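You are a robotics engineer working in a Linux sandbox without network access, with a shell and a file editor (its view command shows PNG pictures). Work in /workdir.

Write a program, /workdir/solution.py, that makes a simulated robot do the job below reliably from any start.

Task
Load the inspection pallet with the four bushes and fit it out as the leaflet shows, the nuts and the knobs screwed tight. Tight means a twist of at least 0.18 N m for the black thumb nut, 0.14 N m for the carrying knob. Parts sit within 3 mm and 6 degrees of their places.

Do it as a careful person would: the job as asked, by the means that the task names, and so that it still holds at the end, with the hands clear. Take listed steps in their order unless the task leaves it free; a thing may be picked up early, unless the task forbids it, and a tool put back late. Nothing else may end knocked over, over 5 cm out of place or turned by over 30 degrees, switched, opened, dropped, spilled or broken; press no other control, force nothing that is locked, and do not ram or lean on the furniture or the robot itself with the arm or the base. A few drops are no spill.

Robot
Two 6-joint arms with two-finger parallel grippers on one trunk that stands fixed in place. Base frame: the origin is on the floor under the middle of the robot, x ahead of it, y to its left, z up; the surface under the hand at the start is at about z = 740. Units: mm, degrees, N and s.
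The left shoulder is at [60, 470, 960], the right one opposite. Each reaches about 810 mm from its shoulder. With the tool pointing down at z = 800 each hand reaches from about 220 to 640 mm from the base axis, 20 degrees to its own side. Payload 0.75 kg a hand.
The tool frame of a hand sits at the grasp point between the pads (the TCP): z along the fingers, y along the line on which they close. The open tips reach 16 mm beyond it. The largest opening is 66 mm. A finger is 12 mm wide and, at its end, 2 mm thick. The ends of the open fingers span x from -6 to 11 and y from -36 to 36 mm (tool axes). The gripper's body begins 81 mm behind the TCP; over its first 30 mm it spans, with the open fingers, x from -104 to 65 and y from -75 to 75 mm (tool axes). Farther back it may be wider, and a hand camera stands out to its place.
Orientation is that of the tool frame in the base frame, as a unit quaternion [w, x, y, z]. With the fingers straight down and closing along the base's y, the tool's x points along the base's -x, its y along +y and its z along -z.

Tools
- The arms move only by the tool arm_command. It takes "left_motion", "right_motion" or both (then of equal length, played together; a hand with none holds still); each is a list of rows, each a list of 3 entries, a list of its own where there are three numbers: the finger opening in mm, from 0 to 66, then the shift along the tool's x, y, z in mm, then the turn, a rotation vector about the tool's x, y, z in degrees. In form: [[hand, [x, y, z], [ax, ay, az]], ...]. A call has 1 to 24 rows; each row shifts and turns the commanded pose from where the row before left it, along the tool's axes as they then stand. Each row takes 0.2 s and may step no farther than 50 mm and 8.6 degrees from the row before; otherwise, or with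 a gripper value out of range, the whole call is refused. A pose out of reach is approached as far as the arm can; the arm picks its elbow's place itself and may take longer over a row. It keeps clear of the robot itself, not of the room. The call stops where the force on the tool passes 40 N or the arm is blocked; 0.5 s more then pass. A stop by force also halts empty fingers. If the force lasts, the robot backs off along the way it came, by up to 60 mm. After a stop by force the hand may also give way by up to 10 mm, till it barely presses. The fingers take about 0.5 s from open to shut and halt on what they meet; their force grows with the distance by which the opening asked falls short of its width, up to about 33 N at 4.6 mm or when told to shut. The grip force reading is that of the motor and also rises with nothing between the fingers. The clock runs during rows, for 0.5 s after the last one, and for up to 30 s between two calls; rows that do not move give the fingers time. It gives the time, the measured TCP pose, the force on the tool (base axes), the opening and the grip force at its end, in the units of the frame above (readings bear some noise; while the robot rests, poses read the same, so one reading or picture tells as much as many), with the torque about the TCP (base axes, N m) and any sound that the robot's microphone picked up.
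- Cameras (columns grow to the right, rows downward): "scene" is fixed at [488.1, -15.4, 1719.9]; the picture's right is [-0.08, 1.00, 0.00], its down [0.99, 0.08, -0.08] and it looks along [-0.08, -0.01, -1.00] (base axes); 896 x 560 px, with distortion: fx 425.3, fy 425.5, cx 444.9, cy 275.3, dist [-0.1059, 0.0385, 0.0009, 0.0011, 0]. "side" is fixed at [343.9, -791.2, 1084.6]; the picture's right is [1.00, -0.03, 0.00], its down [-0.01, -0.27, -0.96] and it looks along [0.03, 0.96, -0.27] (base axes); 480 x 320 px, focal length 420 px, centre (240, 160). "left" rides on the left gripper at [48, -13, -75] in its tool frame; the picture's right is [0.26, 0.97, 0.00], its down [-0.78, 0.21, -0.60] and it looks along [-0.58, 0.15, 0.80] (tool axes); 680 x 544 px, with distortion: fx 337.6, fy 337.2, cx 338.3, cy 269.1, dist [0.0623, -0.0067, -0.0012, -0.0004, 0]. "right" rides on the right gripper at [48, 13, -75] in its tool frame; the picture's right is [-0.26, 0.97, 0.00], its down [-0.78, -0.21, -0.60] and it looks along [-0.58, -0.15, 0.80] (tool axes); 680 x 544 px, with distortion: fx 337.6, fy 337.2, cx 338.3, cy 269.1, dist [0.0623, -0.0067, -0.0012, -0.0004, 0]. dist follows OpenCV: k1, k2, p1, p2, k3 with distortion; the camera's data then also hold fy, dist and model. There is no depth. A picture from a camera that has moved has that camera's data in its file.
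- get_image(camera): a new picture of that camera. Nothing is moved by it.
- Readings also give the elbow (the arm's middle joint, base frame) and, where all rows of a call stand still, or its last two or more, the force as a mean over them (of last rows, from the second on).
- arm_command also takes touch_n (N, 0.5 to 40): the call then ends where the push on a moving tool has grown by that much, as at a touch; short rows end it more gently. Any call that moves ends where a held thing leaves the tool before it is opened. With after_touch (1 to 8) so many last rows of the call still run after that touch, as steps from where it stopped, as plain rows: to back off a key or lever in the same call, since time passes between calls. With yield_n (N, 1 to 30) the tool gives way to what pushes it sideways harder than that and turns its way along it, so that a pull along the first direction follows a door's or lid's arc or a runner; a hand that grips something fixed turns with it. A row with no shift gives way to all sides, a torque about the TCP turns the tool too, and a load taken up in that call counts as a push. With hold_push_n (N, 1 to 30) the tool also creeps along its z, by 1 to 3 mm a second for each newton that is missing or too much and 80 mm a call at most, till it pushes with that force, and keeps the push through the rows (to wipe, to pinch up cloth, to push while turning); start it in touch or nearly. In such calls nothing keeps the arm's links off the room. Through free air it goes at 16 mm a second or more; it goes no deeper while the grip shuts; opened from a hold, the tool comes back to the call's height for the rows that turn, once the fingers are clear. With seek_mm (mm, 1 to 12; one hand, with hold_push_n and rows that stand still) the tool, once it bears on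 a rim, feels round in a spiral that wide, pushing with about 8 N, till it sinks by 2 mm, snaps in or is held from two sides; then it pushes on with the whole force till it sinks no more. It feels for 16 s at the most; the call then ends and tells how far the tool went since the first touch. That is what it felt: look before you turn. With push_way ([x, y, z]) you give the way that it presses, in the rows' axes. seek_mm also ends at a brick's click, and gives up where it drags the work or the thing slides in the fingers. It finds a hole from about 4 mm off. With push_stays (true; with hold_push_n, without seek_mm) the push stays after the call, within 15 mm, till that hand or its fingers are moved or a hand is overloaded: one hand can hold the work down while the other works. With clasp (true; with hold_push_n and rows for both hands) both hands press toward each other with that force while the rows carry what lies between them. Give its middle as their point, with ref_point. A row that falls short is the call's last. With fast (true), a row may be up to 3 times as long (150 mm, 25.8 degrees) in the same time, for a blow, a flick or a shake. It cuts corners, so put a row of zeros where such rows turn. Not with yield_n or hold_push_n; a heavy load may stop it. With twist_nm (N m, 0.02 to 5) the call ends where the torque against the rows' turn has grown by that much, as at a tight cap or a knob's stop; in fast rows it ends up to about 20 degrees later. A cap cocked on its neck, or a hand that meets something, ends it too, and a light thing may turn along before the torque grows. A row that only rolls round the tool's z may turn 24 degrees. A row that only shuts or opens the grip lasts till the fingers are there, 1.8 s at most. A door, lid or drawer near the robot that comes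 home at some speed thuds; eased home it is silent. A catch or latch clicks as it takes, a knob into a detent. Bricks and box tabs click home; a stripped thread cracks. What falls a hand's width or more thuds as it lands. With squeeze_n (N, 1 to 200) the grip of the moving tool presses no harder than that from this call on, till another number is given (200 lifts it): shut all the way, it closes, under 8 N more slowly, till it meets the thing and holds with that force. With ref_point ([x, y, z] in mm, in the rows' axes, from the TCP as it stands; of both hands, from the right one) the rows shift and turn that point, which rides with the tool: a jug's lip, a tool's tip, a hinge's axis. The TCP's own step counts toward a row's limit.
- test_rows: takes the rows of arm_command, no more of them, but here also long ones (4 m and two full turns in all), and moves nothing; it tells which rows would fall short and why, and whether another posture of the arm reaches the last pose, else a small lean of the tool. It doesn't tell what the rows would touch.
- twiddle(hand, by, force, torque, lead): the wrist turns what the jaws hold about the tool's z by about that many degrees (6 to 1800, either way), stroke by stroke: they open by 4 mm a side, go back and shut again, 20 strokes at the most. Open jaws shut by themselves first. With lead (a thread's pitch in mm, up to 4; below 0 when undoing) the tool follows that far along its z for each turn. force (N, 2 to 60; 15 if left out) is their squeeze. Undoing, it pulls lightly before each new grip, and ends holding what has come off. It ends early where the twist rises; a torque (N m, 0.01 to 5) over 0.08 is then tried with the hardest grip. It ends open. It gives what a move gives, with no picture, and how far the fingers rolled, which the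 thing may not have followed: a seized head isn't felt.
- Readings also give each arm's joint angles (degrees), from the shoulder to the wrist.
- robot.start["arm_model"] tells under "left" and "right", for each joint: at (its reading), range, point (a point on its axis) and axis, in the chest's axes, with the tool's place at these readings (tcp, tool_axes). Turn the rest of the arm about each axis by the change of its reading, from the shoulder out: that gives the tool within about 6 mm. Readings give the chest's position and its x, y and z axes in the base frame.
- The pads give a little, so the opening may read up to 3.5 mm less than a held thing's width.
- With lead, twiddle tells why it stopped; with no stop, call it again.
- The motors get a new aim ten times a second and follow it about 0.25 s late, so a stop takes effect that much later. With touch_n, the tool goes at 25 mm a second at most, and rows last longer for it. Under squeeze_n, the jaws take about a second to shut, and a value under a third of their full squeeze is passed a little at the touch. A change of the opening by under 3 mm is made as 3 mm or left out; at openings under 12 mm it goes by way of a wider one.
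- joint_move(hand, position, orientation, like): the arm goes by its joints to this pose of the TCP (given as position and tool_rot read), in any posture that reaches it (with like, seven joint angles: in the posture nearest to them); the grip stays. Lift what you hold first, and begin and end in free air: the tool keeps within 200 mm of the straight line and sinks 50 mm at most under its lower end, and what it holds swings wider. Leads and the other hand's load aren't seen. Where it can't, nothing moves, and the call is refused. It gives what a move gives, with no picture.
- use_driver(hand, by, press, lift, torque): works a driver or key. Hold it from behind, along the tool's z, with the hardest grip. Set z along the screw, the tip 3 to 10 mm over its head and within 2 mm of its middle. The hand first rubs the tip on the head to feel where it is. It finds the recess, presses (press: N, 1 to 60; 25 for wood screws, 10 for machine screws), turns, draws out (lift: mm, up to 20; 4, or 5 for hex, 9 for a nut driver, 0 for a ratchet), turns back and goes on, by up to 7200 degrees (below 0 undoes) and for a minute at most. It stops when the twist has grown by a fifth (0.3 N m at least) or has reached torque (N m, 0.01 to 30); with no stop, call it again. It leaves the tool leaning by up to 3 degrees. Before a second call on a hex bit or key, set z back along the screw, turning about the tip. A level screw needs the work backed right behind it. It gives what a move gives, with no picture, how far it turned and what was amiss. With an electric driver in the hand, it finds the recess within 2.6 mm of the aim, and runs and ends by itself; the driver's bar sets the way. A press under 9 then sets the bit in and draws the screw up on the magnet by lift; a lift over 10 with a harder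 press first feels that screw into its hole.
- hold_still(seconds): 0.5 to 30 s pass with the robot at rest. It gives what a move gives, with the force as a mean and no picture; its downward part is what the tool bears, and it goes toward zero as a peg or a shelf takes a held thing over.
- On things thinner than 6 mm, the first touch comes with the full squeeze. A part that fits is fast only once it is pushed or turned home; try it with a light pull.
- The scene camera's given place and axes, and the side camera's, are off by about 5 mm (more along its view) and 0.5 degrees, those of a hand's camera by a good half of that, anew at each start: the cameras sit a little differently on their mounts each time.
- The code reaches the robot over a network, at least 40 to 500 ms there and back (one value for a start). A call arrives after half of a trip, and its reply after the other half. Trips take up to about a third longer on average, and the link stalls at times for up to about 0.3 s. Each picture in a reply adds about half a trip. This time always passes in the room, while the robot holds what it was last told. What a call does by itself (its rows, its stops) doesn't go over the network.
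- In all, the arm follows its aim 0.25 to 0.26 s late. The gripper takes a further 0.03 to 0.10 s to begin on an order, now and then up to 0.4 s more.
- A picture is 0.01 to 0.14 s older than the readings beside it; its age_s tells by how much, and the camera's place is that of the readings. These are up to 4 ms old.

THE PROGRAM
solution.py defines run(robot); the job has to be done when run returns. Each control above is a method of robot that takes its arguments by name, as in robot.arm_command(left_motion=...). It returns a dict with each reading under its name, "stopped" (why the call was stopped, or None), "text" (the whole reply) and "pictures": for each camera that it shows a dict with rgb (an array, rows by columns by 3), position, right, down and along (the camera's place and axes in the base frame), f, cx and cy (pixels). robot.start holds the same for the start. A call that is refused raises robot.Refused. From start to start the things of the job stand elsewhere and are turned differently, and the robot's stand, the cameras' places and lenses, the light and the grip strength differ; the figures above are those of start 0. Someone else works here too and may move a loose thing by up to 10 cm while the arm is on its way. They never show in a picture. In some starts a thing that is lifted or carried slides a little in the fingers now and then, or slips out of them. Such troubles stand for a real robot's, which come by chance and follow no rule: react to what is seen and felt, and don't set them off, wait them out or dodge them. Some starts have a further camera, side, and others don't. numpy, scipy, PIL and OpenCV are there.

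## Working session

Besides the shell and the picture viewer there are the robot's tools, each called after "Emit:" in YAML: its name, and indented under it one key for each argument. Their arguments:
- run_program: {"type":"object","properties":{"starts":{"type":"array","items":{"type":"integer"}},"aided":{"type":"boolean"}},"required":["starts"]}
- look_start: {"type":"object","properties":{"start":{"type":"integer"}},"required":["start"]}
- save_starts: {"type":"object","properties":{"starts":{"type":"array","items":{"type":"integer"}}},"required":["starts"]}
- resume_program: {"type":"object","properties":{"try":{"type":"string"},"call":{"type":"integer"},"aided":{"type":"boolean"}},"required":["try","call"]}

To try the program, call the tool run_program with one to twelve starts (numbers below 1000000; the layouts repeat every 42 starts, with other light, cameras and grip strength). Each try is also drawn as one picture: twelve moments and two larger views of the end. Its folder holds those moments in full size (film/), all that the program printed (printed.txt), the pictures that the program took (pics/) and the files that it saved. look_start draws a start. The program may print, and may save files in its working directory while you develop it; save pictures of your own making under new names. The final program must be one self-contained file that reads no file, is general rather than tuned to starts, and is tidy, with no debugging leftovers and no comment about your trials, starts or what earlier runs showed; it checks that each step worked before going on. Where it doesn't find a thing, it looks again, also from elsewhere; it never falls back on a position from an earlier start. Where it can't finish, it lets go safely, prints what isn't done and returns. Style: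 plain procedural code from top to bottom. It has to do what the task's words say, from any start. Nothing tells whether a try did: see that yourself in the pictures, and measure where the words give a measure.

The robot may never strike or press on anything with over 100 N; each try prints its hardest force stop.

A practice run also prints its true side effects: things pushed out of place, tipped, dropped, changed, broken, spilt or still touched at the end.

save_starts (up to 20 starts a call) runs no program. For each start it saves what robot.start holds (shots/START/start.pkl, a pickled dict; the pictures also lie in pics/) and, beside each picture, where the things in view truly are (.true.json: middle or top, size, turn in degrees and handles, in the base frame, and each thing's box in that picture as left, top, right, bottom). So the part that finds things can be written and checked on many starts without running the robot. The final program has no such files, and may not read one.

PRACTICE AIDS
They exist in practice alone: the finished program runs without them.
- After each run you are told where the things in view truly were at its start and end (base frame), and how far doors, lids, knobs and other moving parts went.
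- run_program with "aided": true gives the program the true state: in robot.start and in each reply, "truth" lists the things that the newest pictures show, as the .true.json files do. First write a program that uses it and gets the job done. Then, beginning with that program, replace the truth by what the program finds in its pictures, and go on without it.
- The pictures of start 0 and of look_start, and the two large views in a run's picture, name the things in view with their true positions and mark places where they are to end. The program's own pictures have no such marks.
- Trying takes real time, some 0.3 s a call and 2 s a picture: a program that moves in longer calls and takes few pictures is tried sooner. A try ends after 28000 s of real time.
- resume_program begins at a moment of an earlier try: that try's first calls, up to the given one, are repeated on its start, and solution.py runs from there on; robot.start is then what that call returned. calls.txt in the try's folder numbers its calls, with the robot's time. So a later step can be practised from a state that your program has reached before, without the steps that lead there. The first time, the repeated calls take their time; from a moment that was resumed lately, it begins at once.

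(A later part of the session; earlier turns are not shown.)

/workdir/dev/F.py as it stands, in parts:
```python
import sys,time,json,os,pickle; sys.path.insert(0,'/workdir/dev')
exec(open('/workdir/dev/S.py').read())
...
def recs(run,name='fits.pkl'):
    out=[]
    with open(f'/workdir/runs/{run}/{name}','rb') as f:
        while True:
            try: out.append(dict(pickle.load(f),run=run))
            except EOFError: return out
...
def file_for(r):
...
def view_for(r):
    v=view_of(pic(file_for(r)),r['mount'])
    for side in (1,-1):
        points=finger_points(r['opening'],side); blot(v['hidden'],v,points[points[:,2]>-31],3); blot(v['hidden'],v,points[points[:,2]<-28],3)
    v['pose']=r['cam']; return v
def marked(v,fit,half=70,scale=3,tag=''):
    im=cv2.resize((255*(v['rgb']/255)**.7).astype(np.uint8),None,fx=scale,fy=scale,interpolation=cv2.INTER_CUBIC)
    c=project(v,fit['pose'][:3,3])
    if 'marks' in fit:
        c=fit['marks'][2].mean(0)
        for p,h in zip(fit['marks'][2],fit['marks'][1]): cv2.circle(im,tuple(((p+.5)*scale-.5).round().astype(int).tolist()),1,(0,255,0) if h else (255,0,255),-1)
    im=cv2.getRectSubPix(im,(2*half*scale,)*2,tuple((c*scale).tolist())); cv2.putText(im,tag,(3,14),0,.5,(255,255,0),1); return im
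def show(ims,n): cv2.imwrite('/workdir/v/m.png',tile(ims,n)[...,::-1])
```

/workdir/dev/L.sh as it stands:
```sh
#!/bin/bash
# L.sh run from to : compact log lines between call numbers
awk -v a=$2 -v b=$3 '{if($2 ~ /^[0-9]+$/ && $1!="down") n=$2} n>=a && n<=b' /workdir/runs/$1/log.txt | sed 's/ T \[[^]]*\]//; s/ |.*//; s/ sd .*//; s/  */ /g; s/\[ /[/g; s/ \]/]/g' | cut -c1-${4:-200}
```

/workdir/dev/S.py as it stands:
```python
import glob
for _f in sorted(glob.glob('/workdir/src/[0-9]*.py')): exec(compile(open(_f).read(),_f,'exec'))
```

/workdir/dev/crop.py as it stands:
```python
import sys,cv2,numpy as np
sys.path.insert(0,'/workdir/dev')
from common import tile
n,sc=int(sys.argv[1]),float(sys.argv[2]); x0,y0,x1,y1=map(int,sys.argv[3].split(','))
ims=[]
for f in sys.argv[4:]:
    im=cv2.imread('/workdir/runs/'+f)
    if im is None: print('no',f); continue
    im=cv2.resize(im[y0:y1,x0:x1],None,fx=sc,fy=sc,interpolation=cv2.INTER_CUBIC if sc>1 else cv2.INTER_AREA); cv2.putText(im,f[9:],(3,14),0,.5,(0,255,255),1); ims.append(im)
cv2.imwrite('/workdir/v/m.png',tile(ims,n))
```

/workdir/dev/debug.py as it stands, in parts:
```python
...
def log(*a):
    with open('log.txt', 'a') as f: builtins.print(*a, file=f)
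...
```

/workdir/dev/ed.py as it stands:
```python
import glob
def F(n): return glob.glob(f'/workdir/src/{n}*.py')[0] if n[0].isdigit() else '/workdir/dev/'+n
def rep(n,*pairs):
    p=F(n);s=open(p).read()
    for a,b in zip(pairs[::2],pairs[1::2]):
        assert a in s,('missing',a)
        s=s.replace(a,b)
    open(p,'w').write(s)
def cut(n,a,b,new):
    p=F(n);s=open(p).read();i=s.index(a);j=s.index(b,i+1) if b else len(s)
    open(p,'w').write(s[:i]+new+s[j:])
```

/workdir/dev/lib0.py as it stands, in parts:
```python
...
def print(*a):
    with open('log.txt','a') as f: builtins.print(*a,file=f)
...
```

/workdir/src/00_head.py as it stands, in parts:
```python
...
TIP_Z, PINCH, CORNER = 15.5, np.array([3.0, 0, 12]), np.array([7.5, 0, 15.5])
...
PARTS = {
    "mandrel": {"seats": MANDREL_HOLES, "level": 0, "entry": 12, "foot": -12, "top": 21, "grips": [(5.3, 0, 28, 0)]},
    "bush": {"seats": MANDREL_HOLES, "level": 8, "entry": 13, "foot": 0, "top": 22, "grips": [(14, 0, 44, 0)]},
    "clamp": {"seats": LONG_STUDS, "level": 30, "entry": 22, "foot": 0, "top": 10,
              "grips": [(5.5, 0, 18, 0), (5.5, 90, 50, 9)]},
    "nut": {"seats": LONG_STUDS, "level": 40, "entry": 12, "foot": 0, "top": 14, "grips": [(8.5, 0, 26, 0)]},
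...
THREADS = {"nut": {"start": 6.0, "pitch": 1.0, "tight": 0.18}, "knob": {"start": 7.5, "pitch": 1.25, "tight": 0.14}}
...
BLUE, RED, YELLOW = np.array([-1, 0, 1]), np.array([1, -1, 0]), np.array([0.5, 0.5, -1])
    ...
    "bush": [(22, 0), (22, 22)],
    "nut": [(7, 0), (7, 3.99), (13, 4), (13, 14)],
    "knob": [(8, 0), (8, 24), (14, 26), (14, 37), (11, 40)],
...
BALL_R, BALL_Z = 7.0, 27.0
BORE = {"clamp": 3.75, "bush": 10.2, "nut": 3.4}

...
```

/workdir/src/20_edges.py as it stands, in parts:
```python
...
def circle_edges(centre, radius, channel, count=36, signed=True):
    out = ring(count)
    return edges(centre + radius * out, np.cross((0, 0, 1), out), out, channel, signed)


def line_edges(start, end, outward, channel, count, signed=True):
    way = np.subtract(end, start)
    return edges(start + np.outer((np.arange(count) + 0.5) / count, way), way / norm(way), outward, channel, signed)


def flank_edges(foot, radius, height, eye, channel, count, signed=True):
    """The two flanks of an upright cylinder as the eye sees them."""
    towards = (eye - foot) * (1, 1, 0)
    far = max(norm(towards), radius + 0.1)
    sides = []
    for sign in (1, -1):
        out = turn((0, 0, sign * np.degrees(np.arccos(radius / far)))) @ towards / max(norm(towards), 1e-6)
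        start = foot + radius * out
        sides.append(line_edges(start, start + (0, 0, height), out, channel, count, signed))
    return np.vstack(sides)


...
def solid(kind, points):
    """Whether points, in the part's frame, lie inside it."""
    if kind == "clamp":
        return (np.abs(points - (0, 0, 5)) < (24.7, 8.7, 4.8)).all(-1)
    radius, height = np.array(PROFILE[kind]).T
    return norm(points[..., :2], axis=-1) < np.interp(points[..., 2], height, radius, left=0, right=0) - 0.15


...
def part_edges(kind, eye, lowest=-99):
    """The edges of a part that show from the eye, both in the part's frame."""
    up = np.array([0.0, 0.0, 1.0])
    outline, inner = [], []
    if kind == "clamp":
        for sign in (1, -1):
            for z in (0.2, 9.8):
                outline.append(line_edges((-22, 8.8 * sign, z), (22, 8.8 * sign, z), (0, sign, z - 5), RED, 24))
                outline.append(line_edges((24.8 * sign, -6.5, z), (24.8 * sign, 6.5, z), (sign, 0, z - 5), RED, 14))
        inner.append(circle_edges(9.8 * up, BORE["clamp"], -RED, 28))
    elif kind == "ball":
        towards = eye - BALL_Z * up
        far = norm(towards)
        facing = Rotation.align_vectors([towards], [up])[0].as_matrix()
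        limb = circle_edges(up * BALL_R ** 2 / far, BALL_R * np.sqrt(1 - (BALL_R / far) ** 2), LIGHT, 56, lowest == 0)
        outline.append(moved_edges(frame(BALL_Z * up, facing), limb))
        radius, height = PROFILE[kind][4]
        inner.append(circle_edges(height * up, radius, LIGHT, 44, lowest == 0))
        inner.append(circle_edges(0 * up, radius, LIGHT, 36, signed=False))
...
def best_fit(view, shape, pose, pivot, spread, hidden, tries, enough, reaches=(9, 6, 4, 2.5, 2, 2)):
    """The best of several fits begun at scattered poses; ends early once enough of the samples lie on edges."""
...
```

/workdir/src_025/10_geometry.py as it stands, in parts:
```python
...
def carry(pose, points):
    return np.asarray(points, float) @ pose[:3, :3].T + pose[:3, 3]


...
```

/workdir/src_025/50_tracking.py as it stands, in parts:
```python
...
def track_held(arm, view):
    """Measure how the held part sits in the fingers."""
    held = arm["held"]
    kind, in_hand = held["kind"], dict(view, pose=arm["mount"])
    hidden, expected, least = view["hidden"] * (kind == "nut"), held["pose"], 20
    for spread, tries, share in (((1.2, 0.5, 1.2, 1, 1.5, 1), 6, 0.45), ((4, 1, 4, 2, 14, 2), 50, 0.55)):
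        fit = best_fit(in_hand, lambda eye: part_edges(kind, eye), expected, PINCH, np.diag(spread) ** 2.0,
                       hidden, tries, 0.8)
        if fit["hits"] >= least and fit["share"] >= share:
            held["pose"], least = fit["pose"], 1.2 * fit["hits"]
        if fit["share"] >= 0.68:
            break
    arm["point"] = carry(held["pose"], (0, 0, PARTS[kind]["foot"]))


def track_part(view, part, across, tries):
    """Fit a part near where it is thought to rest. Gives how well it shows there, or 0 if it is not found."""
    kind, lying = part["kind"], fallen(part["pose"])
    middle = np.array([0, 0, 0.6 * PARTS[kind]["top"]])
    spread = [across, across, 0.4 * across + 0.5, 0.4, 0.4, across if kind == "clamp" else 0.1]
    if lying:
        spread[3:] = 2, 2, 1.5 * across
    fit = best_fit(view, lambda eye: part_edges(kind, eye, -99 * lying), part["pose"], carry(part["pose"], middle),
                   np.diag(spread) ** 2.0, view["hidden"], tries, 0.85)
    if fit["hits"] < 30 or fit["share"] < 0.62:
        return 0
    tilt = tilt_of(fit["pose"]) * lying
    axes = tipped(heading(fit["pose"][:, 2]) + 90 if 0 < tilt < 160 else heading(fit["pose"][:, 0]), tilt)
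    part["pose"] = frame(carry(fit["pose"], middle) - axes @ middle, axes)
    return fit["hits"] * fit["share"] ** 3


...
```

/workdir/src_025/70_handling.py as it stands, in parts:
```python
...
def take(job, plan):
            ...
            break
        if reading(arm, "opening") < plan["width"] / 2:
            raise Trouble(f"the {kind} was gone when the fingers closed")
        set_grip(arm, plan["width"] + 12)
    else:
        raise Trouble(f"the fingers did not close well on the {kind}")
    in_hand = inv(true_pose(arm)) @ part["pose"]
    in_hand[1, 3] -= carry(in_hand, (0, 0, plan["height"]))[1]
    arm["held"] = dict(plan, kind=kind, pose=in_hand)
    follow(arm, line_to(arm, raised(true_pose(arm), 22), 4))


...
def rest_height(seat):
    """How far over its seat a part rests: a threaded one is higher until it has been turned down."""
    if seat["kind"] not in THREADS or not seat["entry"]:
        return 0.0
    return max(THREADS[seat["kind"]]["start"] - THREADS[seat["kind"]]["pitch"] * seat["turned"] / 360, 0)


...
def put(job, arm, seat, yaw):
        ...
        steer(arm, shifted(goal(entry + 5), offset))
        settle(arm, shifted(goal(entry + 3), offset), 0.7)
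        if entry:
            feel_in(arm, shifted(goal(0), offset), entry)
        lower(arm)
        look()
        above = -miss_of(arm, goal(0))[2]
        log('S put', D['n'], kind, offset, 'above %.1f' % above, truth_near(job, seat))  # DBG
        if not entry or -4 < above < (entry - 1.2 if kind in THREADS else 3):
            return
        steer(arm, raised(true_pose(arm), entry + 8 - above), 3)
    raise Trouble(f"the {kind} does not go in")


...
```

```bash
cd /workdir; python3 - <<'E'
import sys; sys.path.insert(0,'/workdir/dev')
from ed import *
rep('00','"nut": [(7, 0), (7, 3.99), (13, 4), (13, 14)],','"nut": [(7, 0), (7, 3.99), (12, 4), (13, 5), (13, 13.4), (12.4, 14)],','"nut": 3.4}','"nut": 3.35}')
E
cat > /tmp/t5.py <<'E'
exec(open('/workdir/dev/F.py').read())
A=[r for s in (0,10,15,19,28,22,16,35,29,4) for r in recs('025_start%d'%s) if r['kind']=='nut' and file_for(r) and r['who']=='track_part']
last=None;seat=[];bench=[]
for r in A:
    if (r['run'],r['n'])==last: continue
    last=r['run'],r['n']; far=norm((r['cam']-r['prior'])[:3,3])
    if r['prior'][2,3]>795 and far<112: continue
    v=view_for(r); a=3 if r['prior'][2,3]>795 else 6
    f=best_fit(v,lambda e:part_edges('nut',e,0),r['prior'],r['prior'][:3,3],np.diag([a,a,.4*a+.5,.4,.4,.1])**2,v['hidden'],30,.85)
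    (seat if r['prior'][2,3]>795 else bench).append('%s/%d:%.2f(%.2f)'%(r['run'][9:],r['n'],f['share'],r['share']))
print(*seat);print(*bench)
E
python3 /tmp/t5.py; bash dev/L.sh 025_start4 372 420 120 | grep -v "down\|push\| go "; python3 dev/crop.py 3 .8 0,0,680,544 025_start4/o0388.jpg 025_start4/o0403.jpg 025_start22/o0308.jpg
```

```text
0/373:0.87(0.56) 0/375:0.95(0.62) 0/575:0.79(0.67) 0/649:0.75(0.68) 0/839:0.72(0.56) 10/388:0.68(0.64) 10/610:0.74(0.69) 10/647:0.74(0.69) 10/652:0.89(0.73) 10/673:0.89(0.73) 10/707:0.90(0.74) 10/727:0.87(0.78) 10/751:0.87(0.77) 15/449:0.71(0.66) 15/475:0.78(0.77) 15/485:0.79(0.74) 15/536:0.72(0.76) 15/547:0.78(0.74) 15/556:0.78(0.80) 15/567:0.75(0.69) 15/610:0.80(0.72) 15/616:0.86(0.71) 15/640:0.78(0.70) 15/710:0.84(0.71) 15/771:0.70(0.68) 15/782:0.74(0.62) 15/804:0.80(0.69) 19/412:0.96(0.66) 19/487:0.75(0.69) 19/571:0.79(0.70) 19/652:0.79(0.66) 28/410:0.69(0.61) 28/412:0.75(0.64) 28/511:0.75(0.69) 28/533:0.75(0.66) 28/573:0.79(0.72) 28/588:0.85(0.85) 28/609:0.80(0.78) 28/661:0.77(0.80) 28/673:0.75(0.70) 22/375:0.70(0.58) 22/377:0.64(0.54) 22/379:0.72(0.56) 22/429:0.91(0.58) 22/431:0.90(0.58) 22/433:0.92(0.64) 16/432:0.72(0.55) 16/434:0.72(0.65) 16/668:0.74(0.59) 16/670:0.70(0.60) 16/672:0.76(0.59) 35/673:0.66(0.46) 35/675:0.73(0.54) 35/677:0.78(0.43) 35/719:0.65(0.69) 29/1530:0.70(0.60) 29/1532:0.68(0.67) 29/1578:0.70(0.55) 29/1580:0.65(0.47) 29/1582:0.79(0.47) 4/453:0.30(0.19) 4/455:0.36(0.23) 4/457:0.35(0.33) 4/561:0.37(0.18) 4/563:0.31(0.25) 4/565:0.34(0.27)
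0/348:1.00(0.97) 0/350:0.98(0.90) 0/621:0.94(1.00) 0/623:0.93(0.92) 10/363:0.90(0.96) 10/365:0.86(0.86) 10/620:0.63(0.90) 10/622:0.98(0.79) 15/405:0.96(1.00) 15/407:0.87(0.94) 15/423:1.00(1.00) 15/425:0.88(0.98) 15/579:0.98(0.97) 15/581:0.85(0.93) 19/382:0.93(0.93) 19/384:0.84(0.84) 19/625:0.95(0.93) 19/627:0.97(0.77) 28/383:0.98(0.99) 28/385:0.95(0.98) 28/543:0.86(0.77) 28/545:0.82(0.76) 22/349:0.92(0.99) 22/351:0.92(0.92) 22/398:0.88(0.78) 22/400:0.88(0.72) 22/787:0.14(0.20) 22/790:0.16(0.22) 22/807:0.13(0.21) 22/810:0.17(0.16) 22/826:0.12(0.20) 22/829:0.14(0.24) 22/846:0.19(0.22) 22/849:0.21(0.20) 16/403:0.87(0.99) 16/405:0.88(0.92) 16/639:0.87(0.98) 16/641:0.83(0.78) 35/627:0.91(1.00) 35/629:0.87(0.97) 35/646:0.94(1.00) 35/648:0.87(0.97) 35/693:0.97(0.98) 35/695:0.90(0.94) 29/1485:1.00(1.00) 29/1487:0.80(0.99) 29/1504:0.94(0.97) 29/1506:0.77(0.94) 29/1535:0.95(0.93) 29/1537:0.78(0.86) 29/1552:0.97(0.82) 29/1554:0.77(0.86) 4/428:0.92(0.97) 4/430:0.84(0.87) 4/470:0.23(0.28) 4/473:0.25(0.27) 4/489:0.25(0.26) 4/492:0.22(0.28) 4/508:0.24(0.27) 4/511:0.26(0.30) 4/527:1.00(0.99) 4/529:0.90(0.85)
 fit 375 track_held [-0.14 -0.71 0.67 -0.32 -1.09 -0.54] hits 78 share 0.75
 held clamp grip pt [3.54 -0.7 14.91] axis [-30.26 0.89] on pallet [-40.16 -1.14 84.93] tilt 0.8
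 fit 375 track_pallet [-0.17 0.04 0.63 0.05 -0.05 -0.06] hits 71 share 0.96
 pallet True moved [-0.08 0.18 -0.67 -0.04 -0.06 0.06] point [-40.23 -0.96 84.27]
 fit 377 track_held [0.02 -0.1 0.21 -0.21 -0.39 -0.03] hits 68 share 0.65
 fit 377 track_held [-0. -0.13 0.3 -0.33 -0.45 -0.02] hits 69 share 0.66
 held clamp grip pt [3.54 -0.79 15.13] axis [-29.87 0.73] on pallet [-40.39 -1.43 59.9] tilt 0.2
 fit 377 track_pallet [-0.06 0.11 -0.28 -0. 0.02 -0.02] hits 70 share 0.90
 pallet True moved [0.1 0.04 0.28 0.02 0.01 0.02] point [-40.28 -1.39 60.19]
 fit 388 track_held [-0.05 -0.08 0.2 -0.39 -0.31 -0.09] hits 69 share 0.66
 fit 388 track_held [-0.11 -0.09 0.39 0.15 -0.44 -0.43] hits 72 share 0.69
 held clamp grip pt [3.48 -0.85 15.33] axis [-29.56 0.44] on pallet [-44.54 4.02 49.96] tilt 2.7
 fit 388 track_pallet [-0.04 0.1 -0.03 -0.01 0. 0.01] hits 62 share 0.93
 pallet True moved [0.1 0.07 0.03 -0. 0.01 -0.01] point [-44.44 4.08 49.99]
S put 388 clamp [0. 0. 0.] above 20.0 TRUE [-2.7 1. 22.] yaw -179 tilt 1 pal 578 -122 -99
 fit 390 track_held [-0.18 -0.11 0.43 -0.25 -0.17 0.06] hits 72 share 0.69
 held clamp grip pt [3.29 -0.95 15.77] axis [-29.39 0.19] on pallet [-44.94 5.99 62.81] tilt 3.0
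 fit 390 track_pallet [0.21 -0.16 0.2 -0. -0.04 0.01] hits 64 share 0.88
 pallet True moved [-0.12 -0.18 -0.21 -0.04 -0. -0.01] point [-45.06 5.81 62.6]
 fit 403 track_held [0.07 -0.05 -0.09 -0.15 -0.02 -0.01] hits 70 share 0.67
 fit 403 track_held [0.07 -0.05 -0.1 -0.23 -0.01 0.04] hits 70 share 0.67
 held clamp grip pt [3.35 -0.98 15.69] axis [-29.36 0.06] on pallet [-41.25 0.85 49.54] tilt 1.1
 fit 403 track_pallet [-0.26 0.12 -0.25 -0.01 0.03 0.01] hits 56 share 0.92
 pallet True moved [0.09 0.26 0.26 0.03 0.01 -0.01] point [-41.16 1.12 49.79]
S put 403 clamp [0. 0. 0.] above 19.8 TRUE [-0.1 -2.6 22.] yaw -180 tilt 1 pal 578 -122 -99
 fit 405 track_held [0.04 0.04 -0.15 -0.22 0.09 0.15] hits 69 share 0.66
 fit 405 track_held [0.06 0.06 -0.23 -0.28 0.14 0.17] hits 70 share 0.67
 held clamp grip pt [3.4 -0.93 15.54] axis [-29.45 -0.21] on pallet [-41.11 0.82 55.19] tilt 0.9
 fit 405 track_pallet [0.4 -0.06 0.23 -0. -0.04 -0.05] hits 64 share 0.84
 pallet True moved [0.01 -0.4 -0.23 -0.04 -0. 0.05] point [-41.1 0.42 54.95]
```

View /workdir/v/m.png

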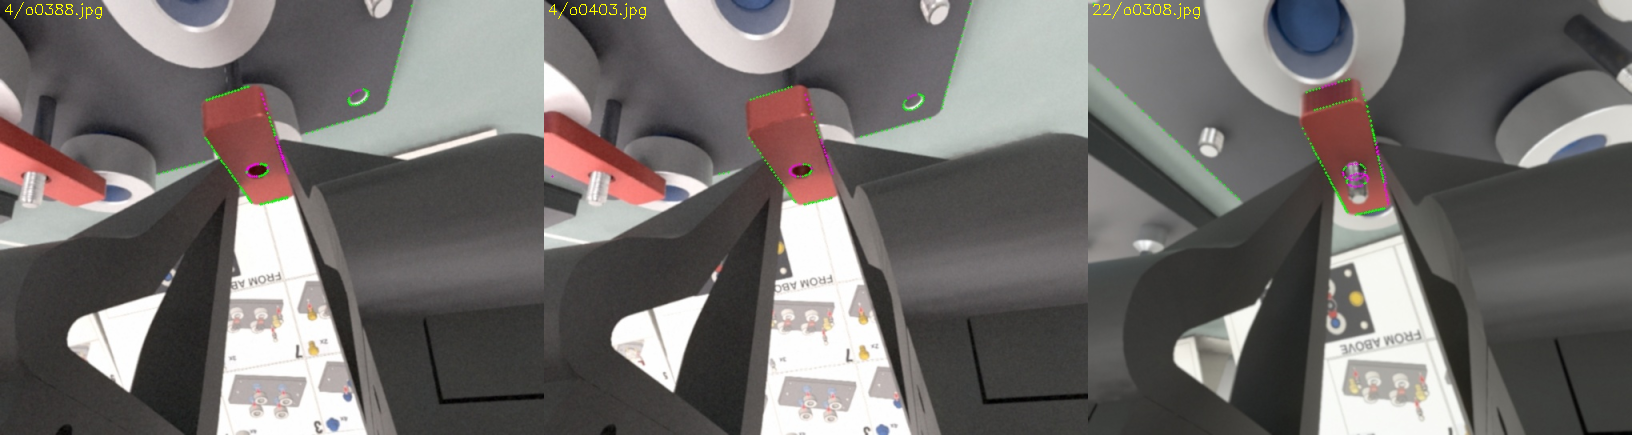

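```bash
cd /workdir; python3 - <<'E'
import sys; sys.path.insert(0,'/workdir/dev')
from ed import *
cut('20','''        for sign in (1, -1):
            for z in (0.2, 9.8):''','''    elif kind == "ball":''','''        for sign, (inset, z) in product((1, -1), ((CHAMFER, 0), (0, CHAMFER), (0, 10 - CHAMFER), (CHAMFER, 10))):
            x, y = sign * (25 - inset), sign * (9 - inset)
            outline.append(line_edges((-22, y, z), (22, y, z), (0, sign, z - 5), RED, 24))
            outline.append(line_edges((x, -6.5, z), (x, 6.5, z), (sign, 0, z - 5), RED, 14))
        inner.append(circle_edges(10 * up, BORE["clamp"], -RED, 28))
''')
rep('20','''        return (np.abs(points - (0, 0, 5)) < (24.7, 8.7, 4.8)).all(-1)
''','''        depth = np.sort((25, 9, 5) - np.abs(points - (0, 0, 5)))
        return (depth[..., 0] > 0.02) & (depth[..., 0] + depth[..., 1] > CHAMFER + 0.02)
''')
rep('00','BORE = {','CHAMFER = 1.0\nBORE = {')
rep('50','if fit["hits"] < 30 or fit["share"] < 0.62:','if fit["hits"] < 30 or fit["share"] < (0.52 if kind == "nut" else 0.62):')
rep('70','(entry - 1.2 if kind in THREADS else 3)','(0.6 * rest_height(seat) + 0.4 * entry if kind in THREADS else 3)')
E
cat > /tmp/t6.py <<'E'
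exec(open('/workdir/dev/F.py').read())
import re
H=[];B=[]
for s in (0,10,15,19,28,22,16,4):
    A=[r for r in recs('025_start%d'%s) if r['kind']=='clamp' and file_for(r)]
    B+=[(r,view_for(r)) for r in A if r['who']=='track_part' and r['share']>.6][::2]
    for l in open('/workdir/runs/025_start%d/log.txt'%s):
        w=l.split()
        if l.startswith('S put') and w[3]=='clamp':
            q=[r for r in A if r['n']==int(w[2])]
            if not q: continue
            h=[r for r in q if r['who']=='track_held'][-1]; p=[r for r in q if r['who']=='track_pallet'][-1]
            T=inv(p['pose'])@p['cam']@inv(p['mount']); t=np.array(re.search(r'TRUE \[(.*?)\]',l)[1].split(),float)
            if (T@h['pose'])[2,3]>0: H.append((h,view_for(h),T,t*(t[2]>5)))
print(len(H),len(B))
for CHAMFER,BORE['clamp'] in eval(sys.argv[1]):
    G=[];ims=[];E=[]
    for h,v,T,t in H:
        pose=h['pose']
        for _ in range(4):
            f=best_fit(v,lambda e:part_edges('clamp',e),pose,PINCH,np.diag([1.2,.5,1.2,1,1.5,1])**2,v['hidden']*0,6,.85); pose=f['pose']
        p=(T@pose)[:3,3]; d=p-(42*np.sign(p[0]),0,30)-t; w=-T[:3,0]*(1,1,0); w/=norm(w)
        G.append([d@w,np.cross(w,d)[2],d[2],f['share']]); ims.append(marked(v,f,85,2))
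    for r,v in B:
        f=best_fit(v,lambda e:part_edges('clamp',e,0),r['pose'],r['pose'][:3,3],np.diag([2,2,2,.4,.4,2])**2,v['hidden'],4,.85); E.append([f['pose'][2,3]-(740 if f['pose'][2,3]<765 else 791),f['share']])
    print(CHAMFER,BORE['clamp'],'held',np.median(G,0),np.std(G,0),'free',np.median(E,0),np.min(E,0))
show(ims[::2][:8],4)
E
python3 /tmp/t6.py "[(.4,3.75),(.7,3.75),(1,3.75)]" & python3 /tmp/t6.py "[(1.4,3.75),(1,3.5),(1,4.1),(.7,3.5)]"; wait
```

```text
19 32
0.4 3.75 held [ 0.91 -0.31 -0.25  0.77] [1.87 0.52 1.03 0.06] free [-0.21  0.85] [-5.04  0.75]
0.7 3.75 held [ 0.74 -0.33  0.07  0.72] [1.83 0.51 1.06 0.07] free [0.13 0.83] [-4.8   0.71]
1 3.75 held [ 0.32 -0.46  0.08  0.7 ] [1.8  0.48 0.98 0.07] free [0.43 0.8 ] [-4.36  0.61]
19 32
1.4 3.75 held [-0.09 -0.33  0.27  0.68] [1.74 0.47 0.88 0.05] free [0.72 0.75] [-3.74  0.56]
1 3.5 held [ 0.46 -0.18  0.44  0.71] [1.83 0.52 1.17 0.06] free [0.22 0.76] [-4.35  0.54]
1 4.1 held [ 0.48 -0.29  0.3   0.72] [1.77 0.49 0.95 0.06] free [0.53 0.84] [-4.39  0.62]
0.7 3.5 held [ 0.68 -0.11 -0.02  0.72] [1.8  0.53 1.11 0.06] free [0.09 0.78] [-4.74  0.68]
```

```bash
cd /workdir; sed -i 's/^show(ims.*/G=np.array(G);o=np.argsort(-G[:,0]);print(G[o].T);show([ims[i] for i in list(o[:5])+list(o[-3:])],4)/' /tmp/t6.py; python3 /tmp/t6.py "[(.6,4)]"
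```

```text
19 32
0.6 4 held [ 0.4  -0.36  0.04  0.78] [1.76 0.47 0.93 0.08] free [0.14 0.87] [-5.   0.8]
[[ 5.65  4.75  4.15  3.72  1.24  0.94  0.79  0.77  0.73  0.4   0.32  0.28  0.27  0.26  0.2   0.19  0.19 -0.09 -0.31]
 [-0.73 -0.74 -1.12 -0.48  0.4  -0.71  0.5  -0.88  0.2  -0.42  0.07 -0.54 -0.36  0.33 -0.01  0.1  -0.76  0.07 -0.07]
 [-1.04 -1.28 -2.66 -2.55  0.48  0.42 -0.02  0.39 -0.56  0.04  0.2  -0.87 -0.69  0.09  0.08  0.16 -0.05  0.42  0.57]
 [ 0.7   0.72  0.69  0.69  0.72  0.84  0.86  0.85  0.79  0.84  0.91  0.75  0.76  0.9   0.9   0.85  0.75  0.69  0.78]]
```

View /workdir/v/m.png

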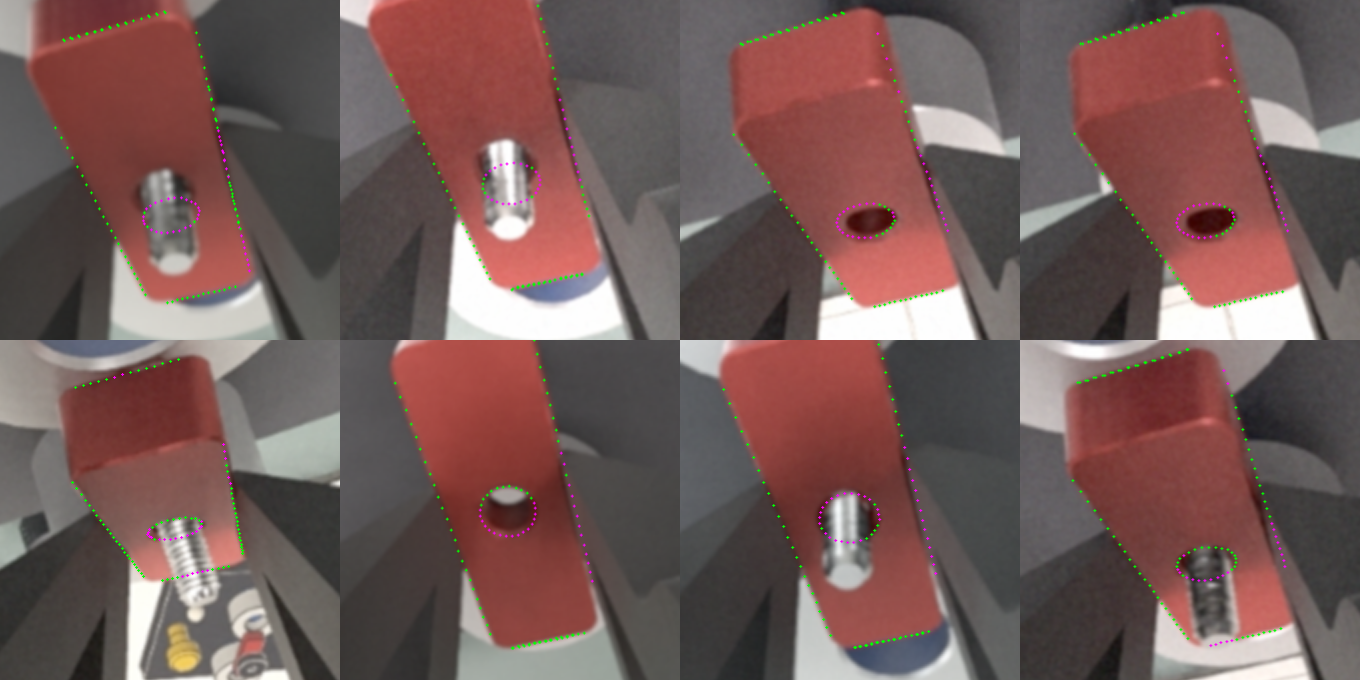

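```bash
cd /workdir; sed -i 's/^CHAMFER = 1.0/CHAMFER = 0.6/' src/00_head.py; cat > /tmp/t7.py <<'E'
exec(open('/workdir/dev/F.py').read())
import re
anchor=int(sys.argv[1]); G={k:[] for k in PARTS}
for s in (0,10,15,19,28,22,16,4):
    A=[r for r in recs('025_start%d'%s) if file_for(r)]; L={int(l.split()[2]):l for l in open('/workdir/runs/025_start%d/log.txt'%s) if l.startswith('S put')}
    arm=None;last=None
    for r in A:
        if r['who']=='track_part': arm=None
        if r['who']!='track_held' or r['n']==last or r['kind'] not in sys.argv[2]: continue
        last=r['n'];k=r['kind']
        if arm is None: arm={'held':{'kind':k,'pose':r['prior']}}; first=r['prior']
        arm['mount']=r['mount']
        if anchor: arm['held']['pose']=first
        track_held(arm,view_for(r))
        if r['n'] in L:
            l=L[r['n']];p=[q for q in A if q['n']==r['n'] and q['who']=='track_pallet'][-1]; T=inv(p['pose'])@p['cam']@inv(p['mount'])
            x=(T@arm['held']['pose'])[:3,3]; ab=float(l.split('above')[1].split()[0]); rest=THREADS.get(k,{'start':0})['start']
            t=np.array([0,0,rest])
            if ab>rest+3:
                if 'TRUE' not in l: continue
                t=np.array(re.search(r'TRUE \[(.*?)\]',l)[1].split(),float)
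            d=min([x-(a,b,PARTS[k]['level'])-t for a,b in PARTS[k]['seats']],key=norm); u=-T[:3,0]*(1,1,0); u/=norm(u)
            if norm(d)<12: G[k].append([d@u,np.cross(u,d)[2],d[2]])
for k in G:
    if G[k]: print(anchor,k,len(G[k]),np.median(G[k],0),np.std(G[k],0),np.sort(norm(np.array(G[k])[:,:2],axis=1))[-5:])
E
python3 /tmp/t7.py 0 clamp,nut,knob,ball & python3 /tmp/t7.py 1 clamp,nut,knob,ball; wait
```

```text
0 clamp 19 [ 0.68 -0.08 -0.1 ] [1.2  0.45 0.57] [1.21 1.25 1.41 1.43 5.78]
0 nut 14 [ 0.24  0.01 -0.03] [0.6  0.23 0.44] [0.46 0.51 0.82 1.33 1.49]
0 knob 19 [-0.45 -0.62 -0.03] [1.99 1.29 0.8 ] [1.71 1.71 2.49 3.14 8.97]
0 ball 28 [ 0.29 -0.13 -0.5 ] [0.69 0.41 0.55] [1.07 1.48 2.09 2.21 2.63]
1 clamp 19 [ 0.34 -0.04  0.11] [1.24 0.44 0.46] [0.95 1.04 1.14 1.17 5.78]
1 nut 14 [ 0.12  0.01 -0.12] [0.26 0.24 0.35] [0.36 0.41 0.49 0.58 0.77]
1 knob 19 [-0.46 -0.62 -0.04] [2.  1.3 0.8] [1.71 1.72 2.48 3.14 9.01]
1 ball 28 [ 0.27 -0.09 -0.47] [0.5  0.42 0.47] [0.78 0.88 1.07 1.97 2.11]
```

```bash
cd /workdir; python3 - <<'E'
import sys; sys.path.insert(0,'/workdir/dev')
from ed import *
cut('50','''    hidden, expected, least = view["hidden"] * (kind == "nut")''','''    arm["point"] = carry(held["pose"]''','''    hidden, least = view["hidden"] * (kind == "nut"), 20
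    for slid, spread, tries, share in ((False, (1.2, 0.5, 1.2, 1, 1.5, 1), 6, 0.45), (True, (4, 1, 4, 2, 14, 2), 50, 0.55)):
        fit = best_fit(in_hand, lambda eye: part_edges(kind, eye), held["gripped"], PINCH, np.diag(spread) ** 2.0,
                       hidden, tries, 0.8)
        if fit["hits"] >= least and fit["share"] >= share:
            held["pose"], least = fit["pose"], 1.2 * fit["hits"]
            if slid:
                held["gripped"] = fit["pose"]
        if fit["share"] >= 0.68:
            break
''')
rep('70','kind=kind, pose=in_hand)','kind=kind, pose=in_hand, gripped=in_hand)')
E
cat > dev/strokes.py <<'E'
import sys,re,numpy as np
for run in sys.argv[1:]:
    out='';P=[];W=[]
    def flush():
        global out,P,W
        if out: print(run[9:],out,'| drag',(np.array(P[-1])-P[0]) if P else '', 'dev',np.mean(W,0).round(1) if W else '')
        out='';P=[];W=[]
    for l in open('/workdir/runs/%s/log.txt'%run):
        w=l.split()
        if l.startswith('SPLAN'): flush(); kind=w[2]
        if l.startswith('S strokes'): out+='%s %s%s/%.0f '%(kind,w[2][0],w[3],float(w[4]))
        elif l.startswith('S deep'): out+='D%s%s '%(w[2][0],w[3])
        elif l.startswith('S TROUBLE') and out: out+='TROUBLE '
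        elif l.startswith('S stroke') and out:
            if 'pal' in w: P.append([int(x) for x in w[-3:]])
            if w[3]!='None': out+='%s%s(%s) '%('T' if w[4]=='True' else 'f',int(w[5])-2160,w[7] if w[4]!='True' else w[3][1:4])
            else: W.append(np.array(re.search(r'\[(.*?)\]',l)[1].split(),float))
    flush()
E
python3 dev/strokes.py 025_start{0,10,15,19,28,22,16,4}
```

```text
0 nut l20/125 f29(0.13) T31(.09) Dl24 T32(.27) T34(.27)  | drag [-11  12   5] dev [ 0.1 -1.3 12.7]
0 nut r16/140 T22(.09) Dr16 T35(.27) T48(.27)  | drag [ 0 -2  0] dev [-0.3  0.4 13. ]
0 knob l0/295 T40(.07) Dl0 T42(.21) T45(.21)  | drag [0 0 0] dev [ 0.2 -1.2 35.4]
0 knob r0/295 T37(.07) Dr0 T39(.21) T42(.21)  | drag [ 0 -1  0] dev [ 1.   0.4 36. ]
10 nut r12/165 f32(0.13) T35(.09) Dr0 f54(0.26) T71(.27) T72(.27)  | drag [-15 -11  -6] dev [-3.8 -0.7 10.8]
10 nut r24/105 T-13(.09) Dr36 f7(0.15) f27(0.24) f46(0.32) T52(.27) T55(.27)  | drag [-1  1  0] dev [-1.   0.3 11.6]
10 knob r0/295 T43(.07) Dr0 T44(.21) T46(.21)  | drag [-1  0  0] dev [-1.3 -1.1 35.2]
10 knob l24/100 T-9(.07) Dl24 T-7(.21) T-5(.21)  | drag [-11   8   6] dev [-3.1  1.2 38.9]
15 nut r0/295 T39(.09) Dr0 f57(0.30) T59(.27) T61(.27)  | drag [0 0 0] dev [ 0.8 -0.4 12.2]
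15 nut r16/160 T25(.09) Dr12 f44(0.26) T46(.27) T47(.27)  | drag [-4  0  2] dev [ 0.3 -0.6 11.4]
15 knob r0/295 T39(.07) Dr0 T41(.21) T44(.21)  | drag [-1  0 -1] dev [ 0.7 -1.8 36.3]
15 knob r20/110 T-10(.07) Dr20 T5(.21) T7(.21)  | drag [-10  -4   6] dev [ 0.1  1.4 37.8]
19 nut l16/160 f28(0.08) T30(.09) Dl12 T34(.27) f52(0.26) T54(.27)  | drag [-3  4  2] dev [ 0.5  0.7 12.1]
19 nut r28/95 T-13(.09) Dr36 f6(0.16) f26(0.28) T28(.27) f47(0.24) T51(.27)  | drag [ 2 -4  0] dev [ 0.5 -0.9 11.9]
19 knob l0/295 T40(.07) Dl0 T42(.21) T44(.21)  | drag [0 0 0] dev [-0.2  1.  35.6]
19 knob r16/140 T0(.07) Dr16 T13(.21) T28(.21)  | drag [-3 -2 -2] dev [-0.2 -1.5 36.3]
28 nut r0/295 T45(.09) Dr0 f63(0.26) T72(.27) T75(.27)  | drag [0 0 0] dev [ 0.8 -0.4 11.6]
28 nut r0/295 T61(.09) Dr16 f79(0.27) T84(.27) T95(.27)  | drag [0 0 0] dev [ 0.7 -0.5 12.1]
28 knob r8/180 T-11(.07) Dr8 T5(.21) T9(.21)  | drag [-5 -2  3] dev [-0.1  0.5 35.8]
28 knob r0/295 T44(.07) Dr0 T49(.21) T53(.21)  | drag [0 0 0] dev [ 0.3 -1.2 36.4]
22 nut r28/80 f21(0.11) f75(0.11) T76(.09) Dr16 T93(.27) T98(.27) TROUBLE  | drag [-42 -13  18] dev [-2.1 -0.3 11.8]
22 knob r0/295 T36(.07) Dr0 T38(.21) T39(.21)  | drag [-2 -1 -1] dev [ 0.1 -1.7 36.3]
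22 knob l16/140 T-11(.07) Dl16 T-6(.21) T3(.21)  | drag [0 0 0] dev [ 0.3  0.3 37.2]
16 nut r12/175 TROUBLE nut r0/295 f24(0.12) T47(.09) Dr0 f65(0.20) T79(.27) T81(.27)  | drag [-16 -14  -9] dev [ 0.4 -2.8 12.4]
16 knob r0/295 T38(.07) Dr0 T40(.21) T44(.21)  | drag [-1 -1 -1] dev [ 0.5 -1.  36.2]
16 knob r28/100 T-16(.07) Dr28 T7(.21) T8(.21)  | drag [-7 -2  4] dev [ 0.5  1.6 38. ]
4 knob r0/295 T33(.07) Dr0 T36(.21) T39(.21)  | drag [-1 -1 -1] dev [ 0.3 -0.7 35.5]
4 knob r36/70 T-13(.07) Dr36 T-12(.21) f41(0.28) T42(.21)  | drag [-48 -18  27] dev [-2.6 -0.4 39.4]
```

```bash
cd /workdir; cat > dev/trueturn.py <<'E'
import sys,re,numpy as np
for run in sys.argv[1:]:
    out='';y0=None
    for l in list(open('/workdir/runs/%s/log.txt'%run))+['SPLAN 0 x']:
        w=l.split()
        if l.startswith('SPLAN'):
            if '=' in out: print(run[9:],out)
            out=w[2]+' ';y0=None
        if l.startswith('S strokes'): out+=w[2][0]+w[3]+' '
        m=re.search(r'TRUE \[(.*?)\] yaw (\S+)',l)
        if not m or not out.startswith(('nut','knob')) or float(m[1].split()[2])<-5: continue
        if l.startswith('S put'): y0=float(m[2])
        if l.startswith('S stroke ') and y0 is not None and int(w[5])>2100:
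            t=int(w[5]); tr=t+((y0-float(m[2]))-t+180)%360-180
            out+='%s%d=%d '%({'True':'T','False':'f','None':'r'}[w[4]],t-2160,tr-2160)
E
python3 dev/trueturn.py 025_start{0,10,15,19,28,22,16,4}; grep "S stroke " runs/025_start10/log.txt | tail -6 | cut -c1-150;  grep -A3 "S stroke.* 0.21 " runs/025_start10/log.txt | tail -4 | cut -c1-200
```

```text
0 nut l20 r-48=-40 r-24=-15 f29=37 T31=39 T32=40 T34=41 
0 knob l0 r-58=-68 r38=0 T40=0 T42=0 T45=0 
10 nut r24 r-47=-35 r-21=-9 T-13=-2 f7=17 f27=35 f46=45 T52=48 T55=52 
10 knob r0 r-52=-57 r42=0 T43=0 T44=0 T46=0 
15 nut r0 r36=29 T39=31 f57=48 T59=51 T61=52 
15 knob r20 r-50=-40 r-22=-11 T-10=1 T5=14 T7=13 
19 nut l16 r-26=-26 f28=25 T30=28 T34=31 f52=49 T54=50 
19 knob l0 r-57=-59 r38=0 T40=0 T42=0 T44=-1 
28 nut r0 r-59=-68 r38=28 T45=29 f63=46 T72=54 T75=56 
28 knob r0 r-55=-63 r42=0 T44=-1 T49=0 T53=0 
22 nut r28 r-59=-39 r-32=-12 f21=25 f75=36 T76=37 T93=50 T98=52 
22 knob l16 r-48=-51 r-14=-18 T-11=-16 T-6=-10 T3=-3 
16 knob r0 r-59=-61 r36=0 T38=0 T40=-1 T44=0 
4 knob r36 r-37=-7 r-14=-1 T-13=-2 T-12=-2 f41=-2 T42=-2 
S stroke 1324 None None 2099 tw -0.00 [-6.   1.4 37.5] F [ 3.  -3.   0.1] T [0.15 0.06 0.03] g 26.4/33  pal 495 -68 -95
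S stroke 1325 None None 2124 tw -0.04 [-6.5  1.6 37.5] F [ 0.6 -0.6  0.1] T [ 0.04 -0.02 -0.03] g 26.4/33  pal 494 -68 -94
S stroke 1326 None None 2148 tw 0.17 [-6.1  1.4 37.2] F [ 1.  -2.2  0.9] T [0.17 0.16 0.1 ] g 26.4/32  pal 494 -68 -94
S stroke 1337 0.07700000000000001 True 2151 tw -0.11 [-6.9  0.9 38. ] F [-2.1  5.  -0.4] T [-0.35  0.06 -0.26] g 26.4/33  pal 494 -67 -94
S stroke 1348 0.21000000000000002 True 2153 tw -0.12 [-6.7  0.7 35. ] F [-2.3  4.8  0.1] T [-0.39  0.04 -0.28] g 26.4/33  pal 494 -67 -94
S stroke 1360 0.21000000000000002 True 2155 tw -0.10 [-6.8  0.9 35.8] F [-2.9  4.3  0.4] T [-0.36  0.   -0.25] g 26.4/33  pal 493 -67 -94
S stroke 1261 None None 1471 tw 0.06 [-3.6  0.7 38.5] F [ 2.6 -4.3  0.8] T [0.19 0.21 0.11] g 26.4/33  pal 497 -69 -96
  push 1262 l [493.   38.2 799.5] miss [-0.19 -0.31 -0.21] rot 0.2 F [ 5.7 -5.7  0.9] T [0.18 0.08 0.09] g 26.4/33 | [ 0.06  1.41  0.29 -0.28  0.31  0.34] 1.05 [-47.  49.  64.   7.  40.  -1.] 8
S stroke 1262 None None 1496 tw 0.05 [-3.4  1.1 38.7] F [ 5.7 -5.7  0.9] T [0.18 0.08 0.09] g 26.4/33  pal 497 -69 -96
  push 1263 l [493.2  38.5 799.7] miss [ 0.34 -0.29  0.32] rot 0.2 F [ 1.6 -0.5  0.2] T [-0.19 -0.23  0.04] g 26.4/33 | [ 0.06  1.41  0.29 -0.28  0.31  0.34] 1.05 [-43.  50.  62.  -9.  44.  37.] 8
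```

```bash
cd /workdir; grep "S stroke " runs/025_start22/log.txt | tail -9 | cut -c9-170 | sed 's/  */ /g; s/0000*[0-9] / /'; n=$(grep "S stroke " runs/025_start22/log.txt | tail -1 | awk '{print $3}'); awk -v a=$((n-12)) -v b=$((n+2)) '{if($2 ~ /^[0-9]+$/ && $1!="down") n=$2} n>=a && n<=b' runs/025_start22/log.txt | grep -v "fit\|pallet" | sed 's/  */ /g' | cut -c1-190;  grep "S put.*knob\|S done.*knob" -A1 runs/025_start22/log.txt | grep "^S" | cut -c1-140; grep "S stroke " runs/025_start22/log.txt | tail -50 | head -8 | cut -c9-170 | sed 's/  */ /g; s/0000*[0-9] / /'
```

```text
 1282 None None 1971 tw -0.02 [ 0.1 -0.7 35.2] F [ 3.1 -3.3 5.6] T [ 0.23 0.28 -0.09] g 26.4/26 TRUE [-1.2 0. 1. ] yaw 29 tilt 0 pal 475 -78 -78
 1283 None None 2007 tw 0.05 [-0.4 -0.7 35.4] F [-0.4 0.1 0.5] T [-0.14 0.04 0.06] g 26.4/26 TRUE [-1.2 0. 1. ] yaw -7 tilt 0 pal 475 -78 -78
 1291 None None 2042 tw -0.04 [-0. 0.5 33.7] F [ 3.2 -4.5 3. ] T [0.33 0.09 0.05] g 26.4/26 TRUE [-1.2 0. 0. ] yaw -41 tilt 0 pal 475 -78 -78
 1292 None None 2077 tw 0.05 [ 0.2 0.7 33.5] F [ 2.6 -3.3 0.3] T [0.14 0.15 0.05] g 26.4/26 TRUE [-1.2 0. 0. ] yaw -76 tilt 0 pal 475 -78 -78
 1293 None None 2112 tw 0.01 [ 0.2 0.7 33.6] F [-1.8 2.2 0. ] T [-0.2 -0.16 0.05] g 26.4/26 TRUE [-1.2 0. 0. ] yaw -111 tilt 0 pal 475 -78 -78
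 1294 None None 2146 tw 0.14 [ 0.4 1. 33.9] F [-5.3 4. -0.8] T [-0.18 -0.02 0.17] g 26.5/26 TRUE [-1.2 0. 0. ] yaw -144 tilt 0 pal 475 -78 -78
 1304 0.077 True 2149 tw -0.15 [-0. 1.3 35.4] F [-1.9 2.8 -0.2] T [-0.18 0. -0.2 ] g 26.5/26 TRUE [-1.2 0. 0. ] yaw -146 tilt 0 pal 475 -78
 1319 0.21 True 2154 tw -0.16 [ 0.7 0.7 34. ] F [-0.4 2.3 -0.2] T [-0.25 0.13 -0.24] g 26.5/26 TRUE [-1.2 0. 0. ] yaw -152 tilt 0 pal 475 -78
 1330 0.21 True 2163 tw -0.03 [ 0.4 1. 32.1] F [ 0.6 -0.8 0.5] T [ 0.05 0.02 -0.02] g 26.4/26 TRUE [-1.2 0. 0. ] yaw -159 tilt 0 pal 475 -78
 grip 1318 0 F [-0.8 0.8 0.6] T [-0.09 0.02 -0.04] g 26.5/26
S stroke 1319 0.21000000000000002 True 2154 tw -0.16 [ 0.7 0.7 34. ] F [-0.4 2.3 -0.2] T [-0.25 0.13 -0.24] g 26.5/26 TRUE [-1.2 0. 0. ] yaw -152 tilt 0 pal 475 -78 -78
 push 1320 l [468.6 19.9 795. ] miss [0. 0. 0.] rot 0.0 F [-0.4 1.7 0.2] T [-0.28 0.11 -0.17] g 26.5/26 | [-0.05 1.39 0.6 -0.07 0.19 -0.03] 0.94 [-50. 50. 62. 8. 55. -28.] 1
 grip 1321 46.5 F [-1.4 0.7 -0.2] T [-0.04 -0.01 0.04] g 46.6/0
 go 1322 l [469.2 20.1 852.6] miss [-1.26 0.03 4.7 ] rot 1.1 F [ 4. -6.2 -0.7] T [0.09 0.14 0.03] g 43.5/0 | [-0.05 1.57 0.43 -0.01 0.36 -0.21] 1.02 [-51. 46. 57. 8. 63. -29.] 4
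 go 1324 l [468. 19. 824.] miss [-0.71 -0.03 -2.79] rot 0.4 F [-2.7 4. -1.7] T [-0.09 -0.11 0. ] g 43.5/0 | [-0.03 1.48 0.48 -0.03 0.31 -0.17] 1.06 [-51. 48. 58. 9. 61. -34.] 6
 go 1326 l [467.8 19. 799. ] miss [-0.54 -0.3 0.57] rot 0.2 F [-1.5 2.6 -1.6] T [-0.09 -0.03 -0.06] g 43.5/0 | [-0.02 1.48 0.5 -0. 0.27 -0.21] 1.05 [-51. 50. 59. 10. 58. -35.] 2
 go 1328 l [468.5 19.8 794.1] miss [ 0.93 -0.28 1.29] rot 0.1 F [-2.5 3. -1.2] T [-0.17 -0.04 -0.01] g 43.5/0 | [-0.03 1.47 0.58 -0.01 0.21 -0.22] 1.05 [-51. 50. 61. 10. 56. -35.] 1
 grip 1329 0 F [ 1.1 -1.4 0.6] T [ 0.32 -0.12 0.07] g 26.5/26
S stroke 1330 0.21000000000000002 True 2163 tw -0.03 [ 0.4 1. 32.1] F [ 0.6 -0.8 0.5] T [ 0.05 0.02 -0.02] g 26.4/26 TRUE [-1.2 0. 0. ] yaw -159 tilt 0 pal 475 -78 -78
 push 1331 l [468. 19.9 793.1] miss [-0.01 -0. 0. ] rot 0.1 F [ 1.3 -1.4 1.2] T [ 0.01 0.08 -0.03] g 26.4/26 | [-0.03 1.47 0.58 -0.01 0.21 -0.22] 1.05 [-50. 49. 62. 6. 54. -24.] 1
 grip 1332 46.4 F [-0.8 -1.1 0.9] T [0.03 0.06 0. ] g 46.4/0
STEP 1332 ball sim 2728 real 4312
SPLAN 1332 ball 14 right cost 31 lean 24 take 41 put 37 [ 616. -258. 760.] 0 -> [-100. 52. 0.] 0 1.3s
S put 944 knob [0. 0. 0.] above 7.6  pal 477 -77 -77
S done 951 knob 22 [-0.31 -0.99  8.21]  pal 477 -77 -77
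S strokes right 0 295.0
S put 1095 knob [0. 0. 0.] above 9.2 TRUE [ 1.3 11.8  8. ] yaw -158 tilt 4 pal 475 -78 -78
S put 1106 knob [0. 0. 0.] above 11.8 TRUE [ 1.3 11.8  9. ] yaw -159 tilt 3 pal 475 -78 -78
S put 1116 knob [0.71 0.71 0.  ] above 8.6 TRUE [-1.  1.  8.] yaw -162 tilt 0 pal 475 -78 -78
S done 1123 knob 22 [0.15 0.8  7.48] TRUE [-1.  1.  7.] yaw 157 tilt 0 pal 475 -78 -78
S strokes left 16 140.0
 1170 None None 533 tw 0.03 [ 1.2 -0.5 38.9] F [ 5.2 -5.1 3.2] T [0.16 0.21 0.02] g 26.4/26 TRUE [-1. 1. 6.] yaw 25 tilt 0 pal 475 -78 -78
 1171 None None 568 tw 0.02 [ 0.3 -0.6 38.7] F [0.2 0.4 1.1] T [0.04 0.03 0.01] g 26.4/26 TRUE [-1. 1. 6.] yaw -10 tilt 0 pal 475 -78 -78
 1172 None None 603 tw 0.04 [ 0.1 -0.3 38.7] F [-3.5 3.7 0.5] T [-0.15 -0.01 0.06] g 26.4/26 TRUE [-1. 1. 5.] yaw -45 tilt 0 pal 475 -78 -78
 1179 None None 638 tw -0.01 [ 0.8 0.6 38.7] F [-0.2 -0.5 -0.2] T [-0.13 -0.05 -0.04] g 26.4/26 TRUE [-1. 1. 5.] yaw -80 tilt 0 pal 475 -78 -78
 1180 None None 673 tw 0.01 [ 0.5 0.4 38.7] F [ 1. -1.1 0.3] T [-0.04 -0.15 0.03] g 26.4/26 TRUE [-1. 1. 5.] yaw -115 tilt 0 pal 475 -78 -78
 1181 None None 708 tw 0.00 [ 0. 0.2 38.4] F [ 0.9 -1.4 -0.7] T [-0.12 -0.15 0.04] g 26.4/26 TRUE [-1. 1. 5.] yaw -150 tilt 0 pal 475 -78 -78
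 1182 None None 744 tw -0.06 [-0.2 0.1 38.2] F [-6.6 4.8 0.8] T [-0.21 -0.32 0.05] g 26.4/26 TRUE [-1. 1. 5.] yaw 174 tilt 0 pal 475 -78 -78
 1190 None None 779 tw -0.04 [-0. 0.9 37.3] F [ 2.1 -1.5 -0.6] T [0.28 0.07 0.04] g 26.5/26 TRUE [-1. 1. 5.] yaw 139 tilt 0 pal 475 -78 -78
```

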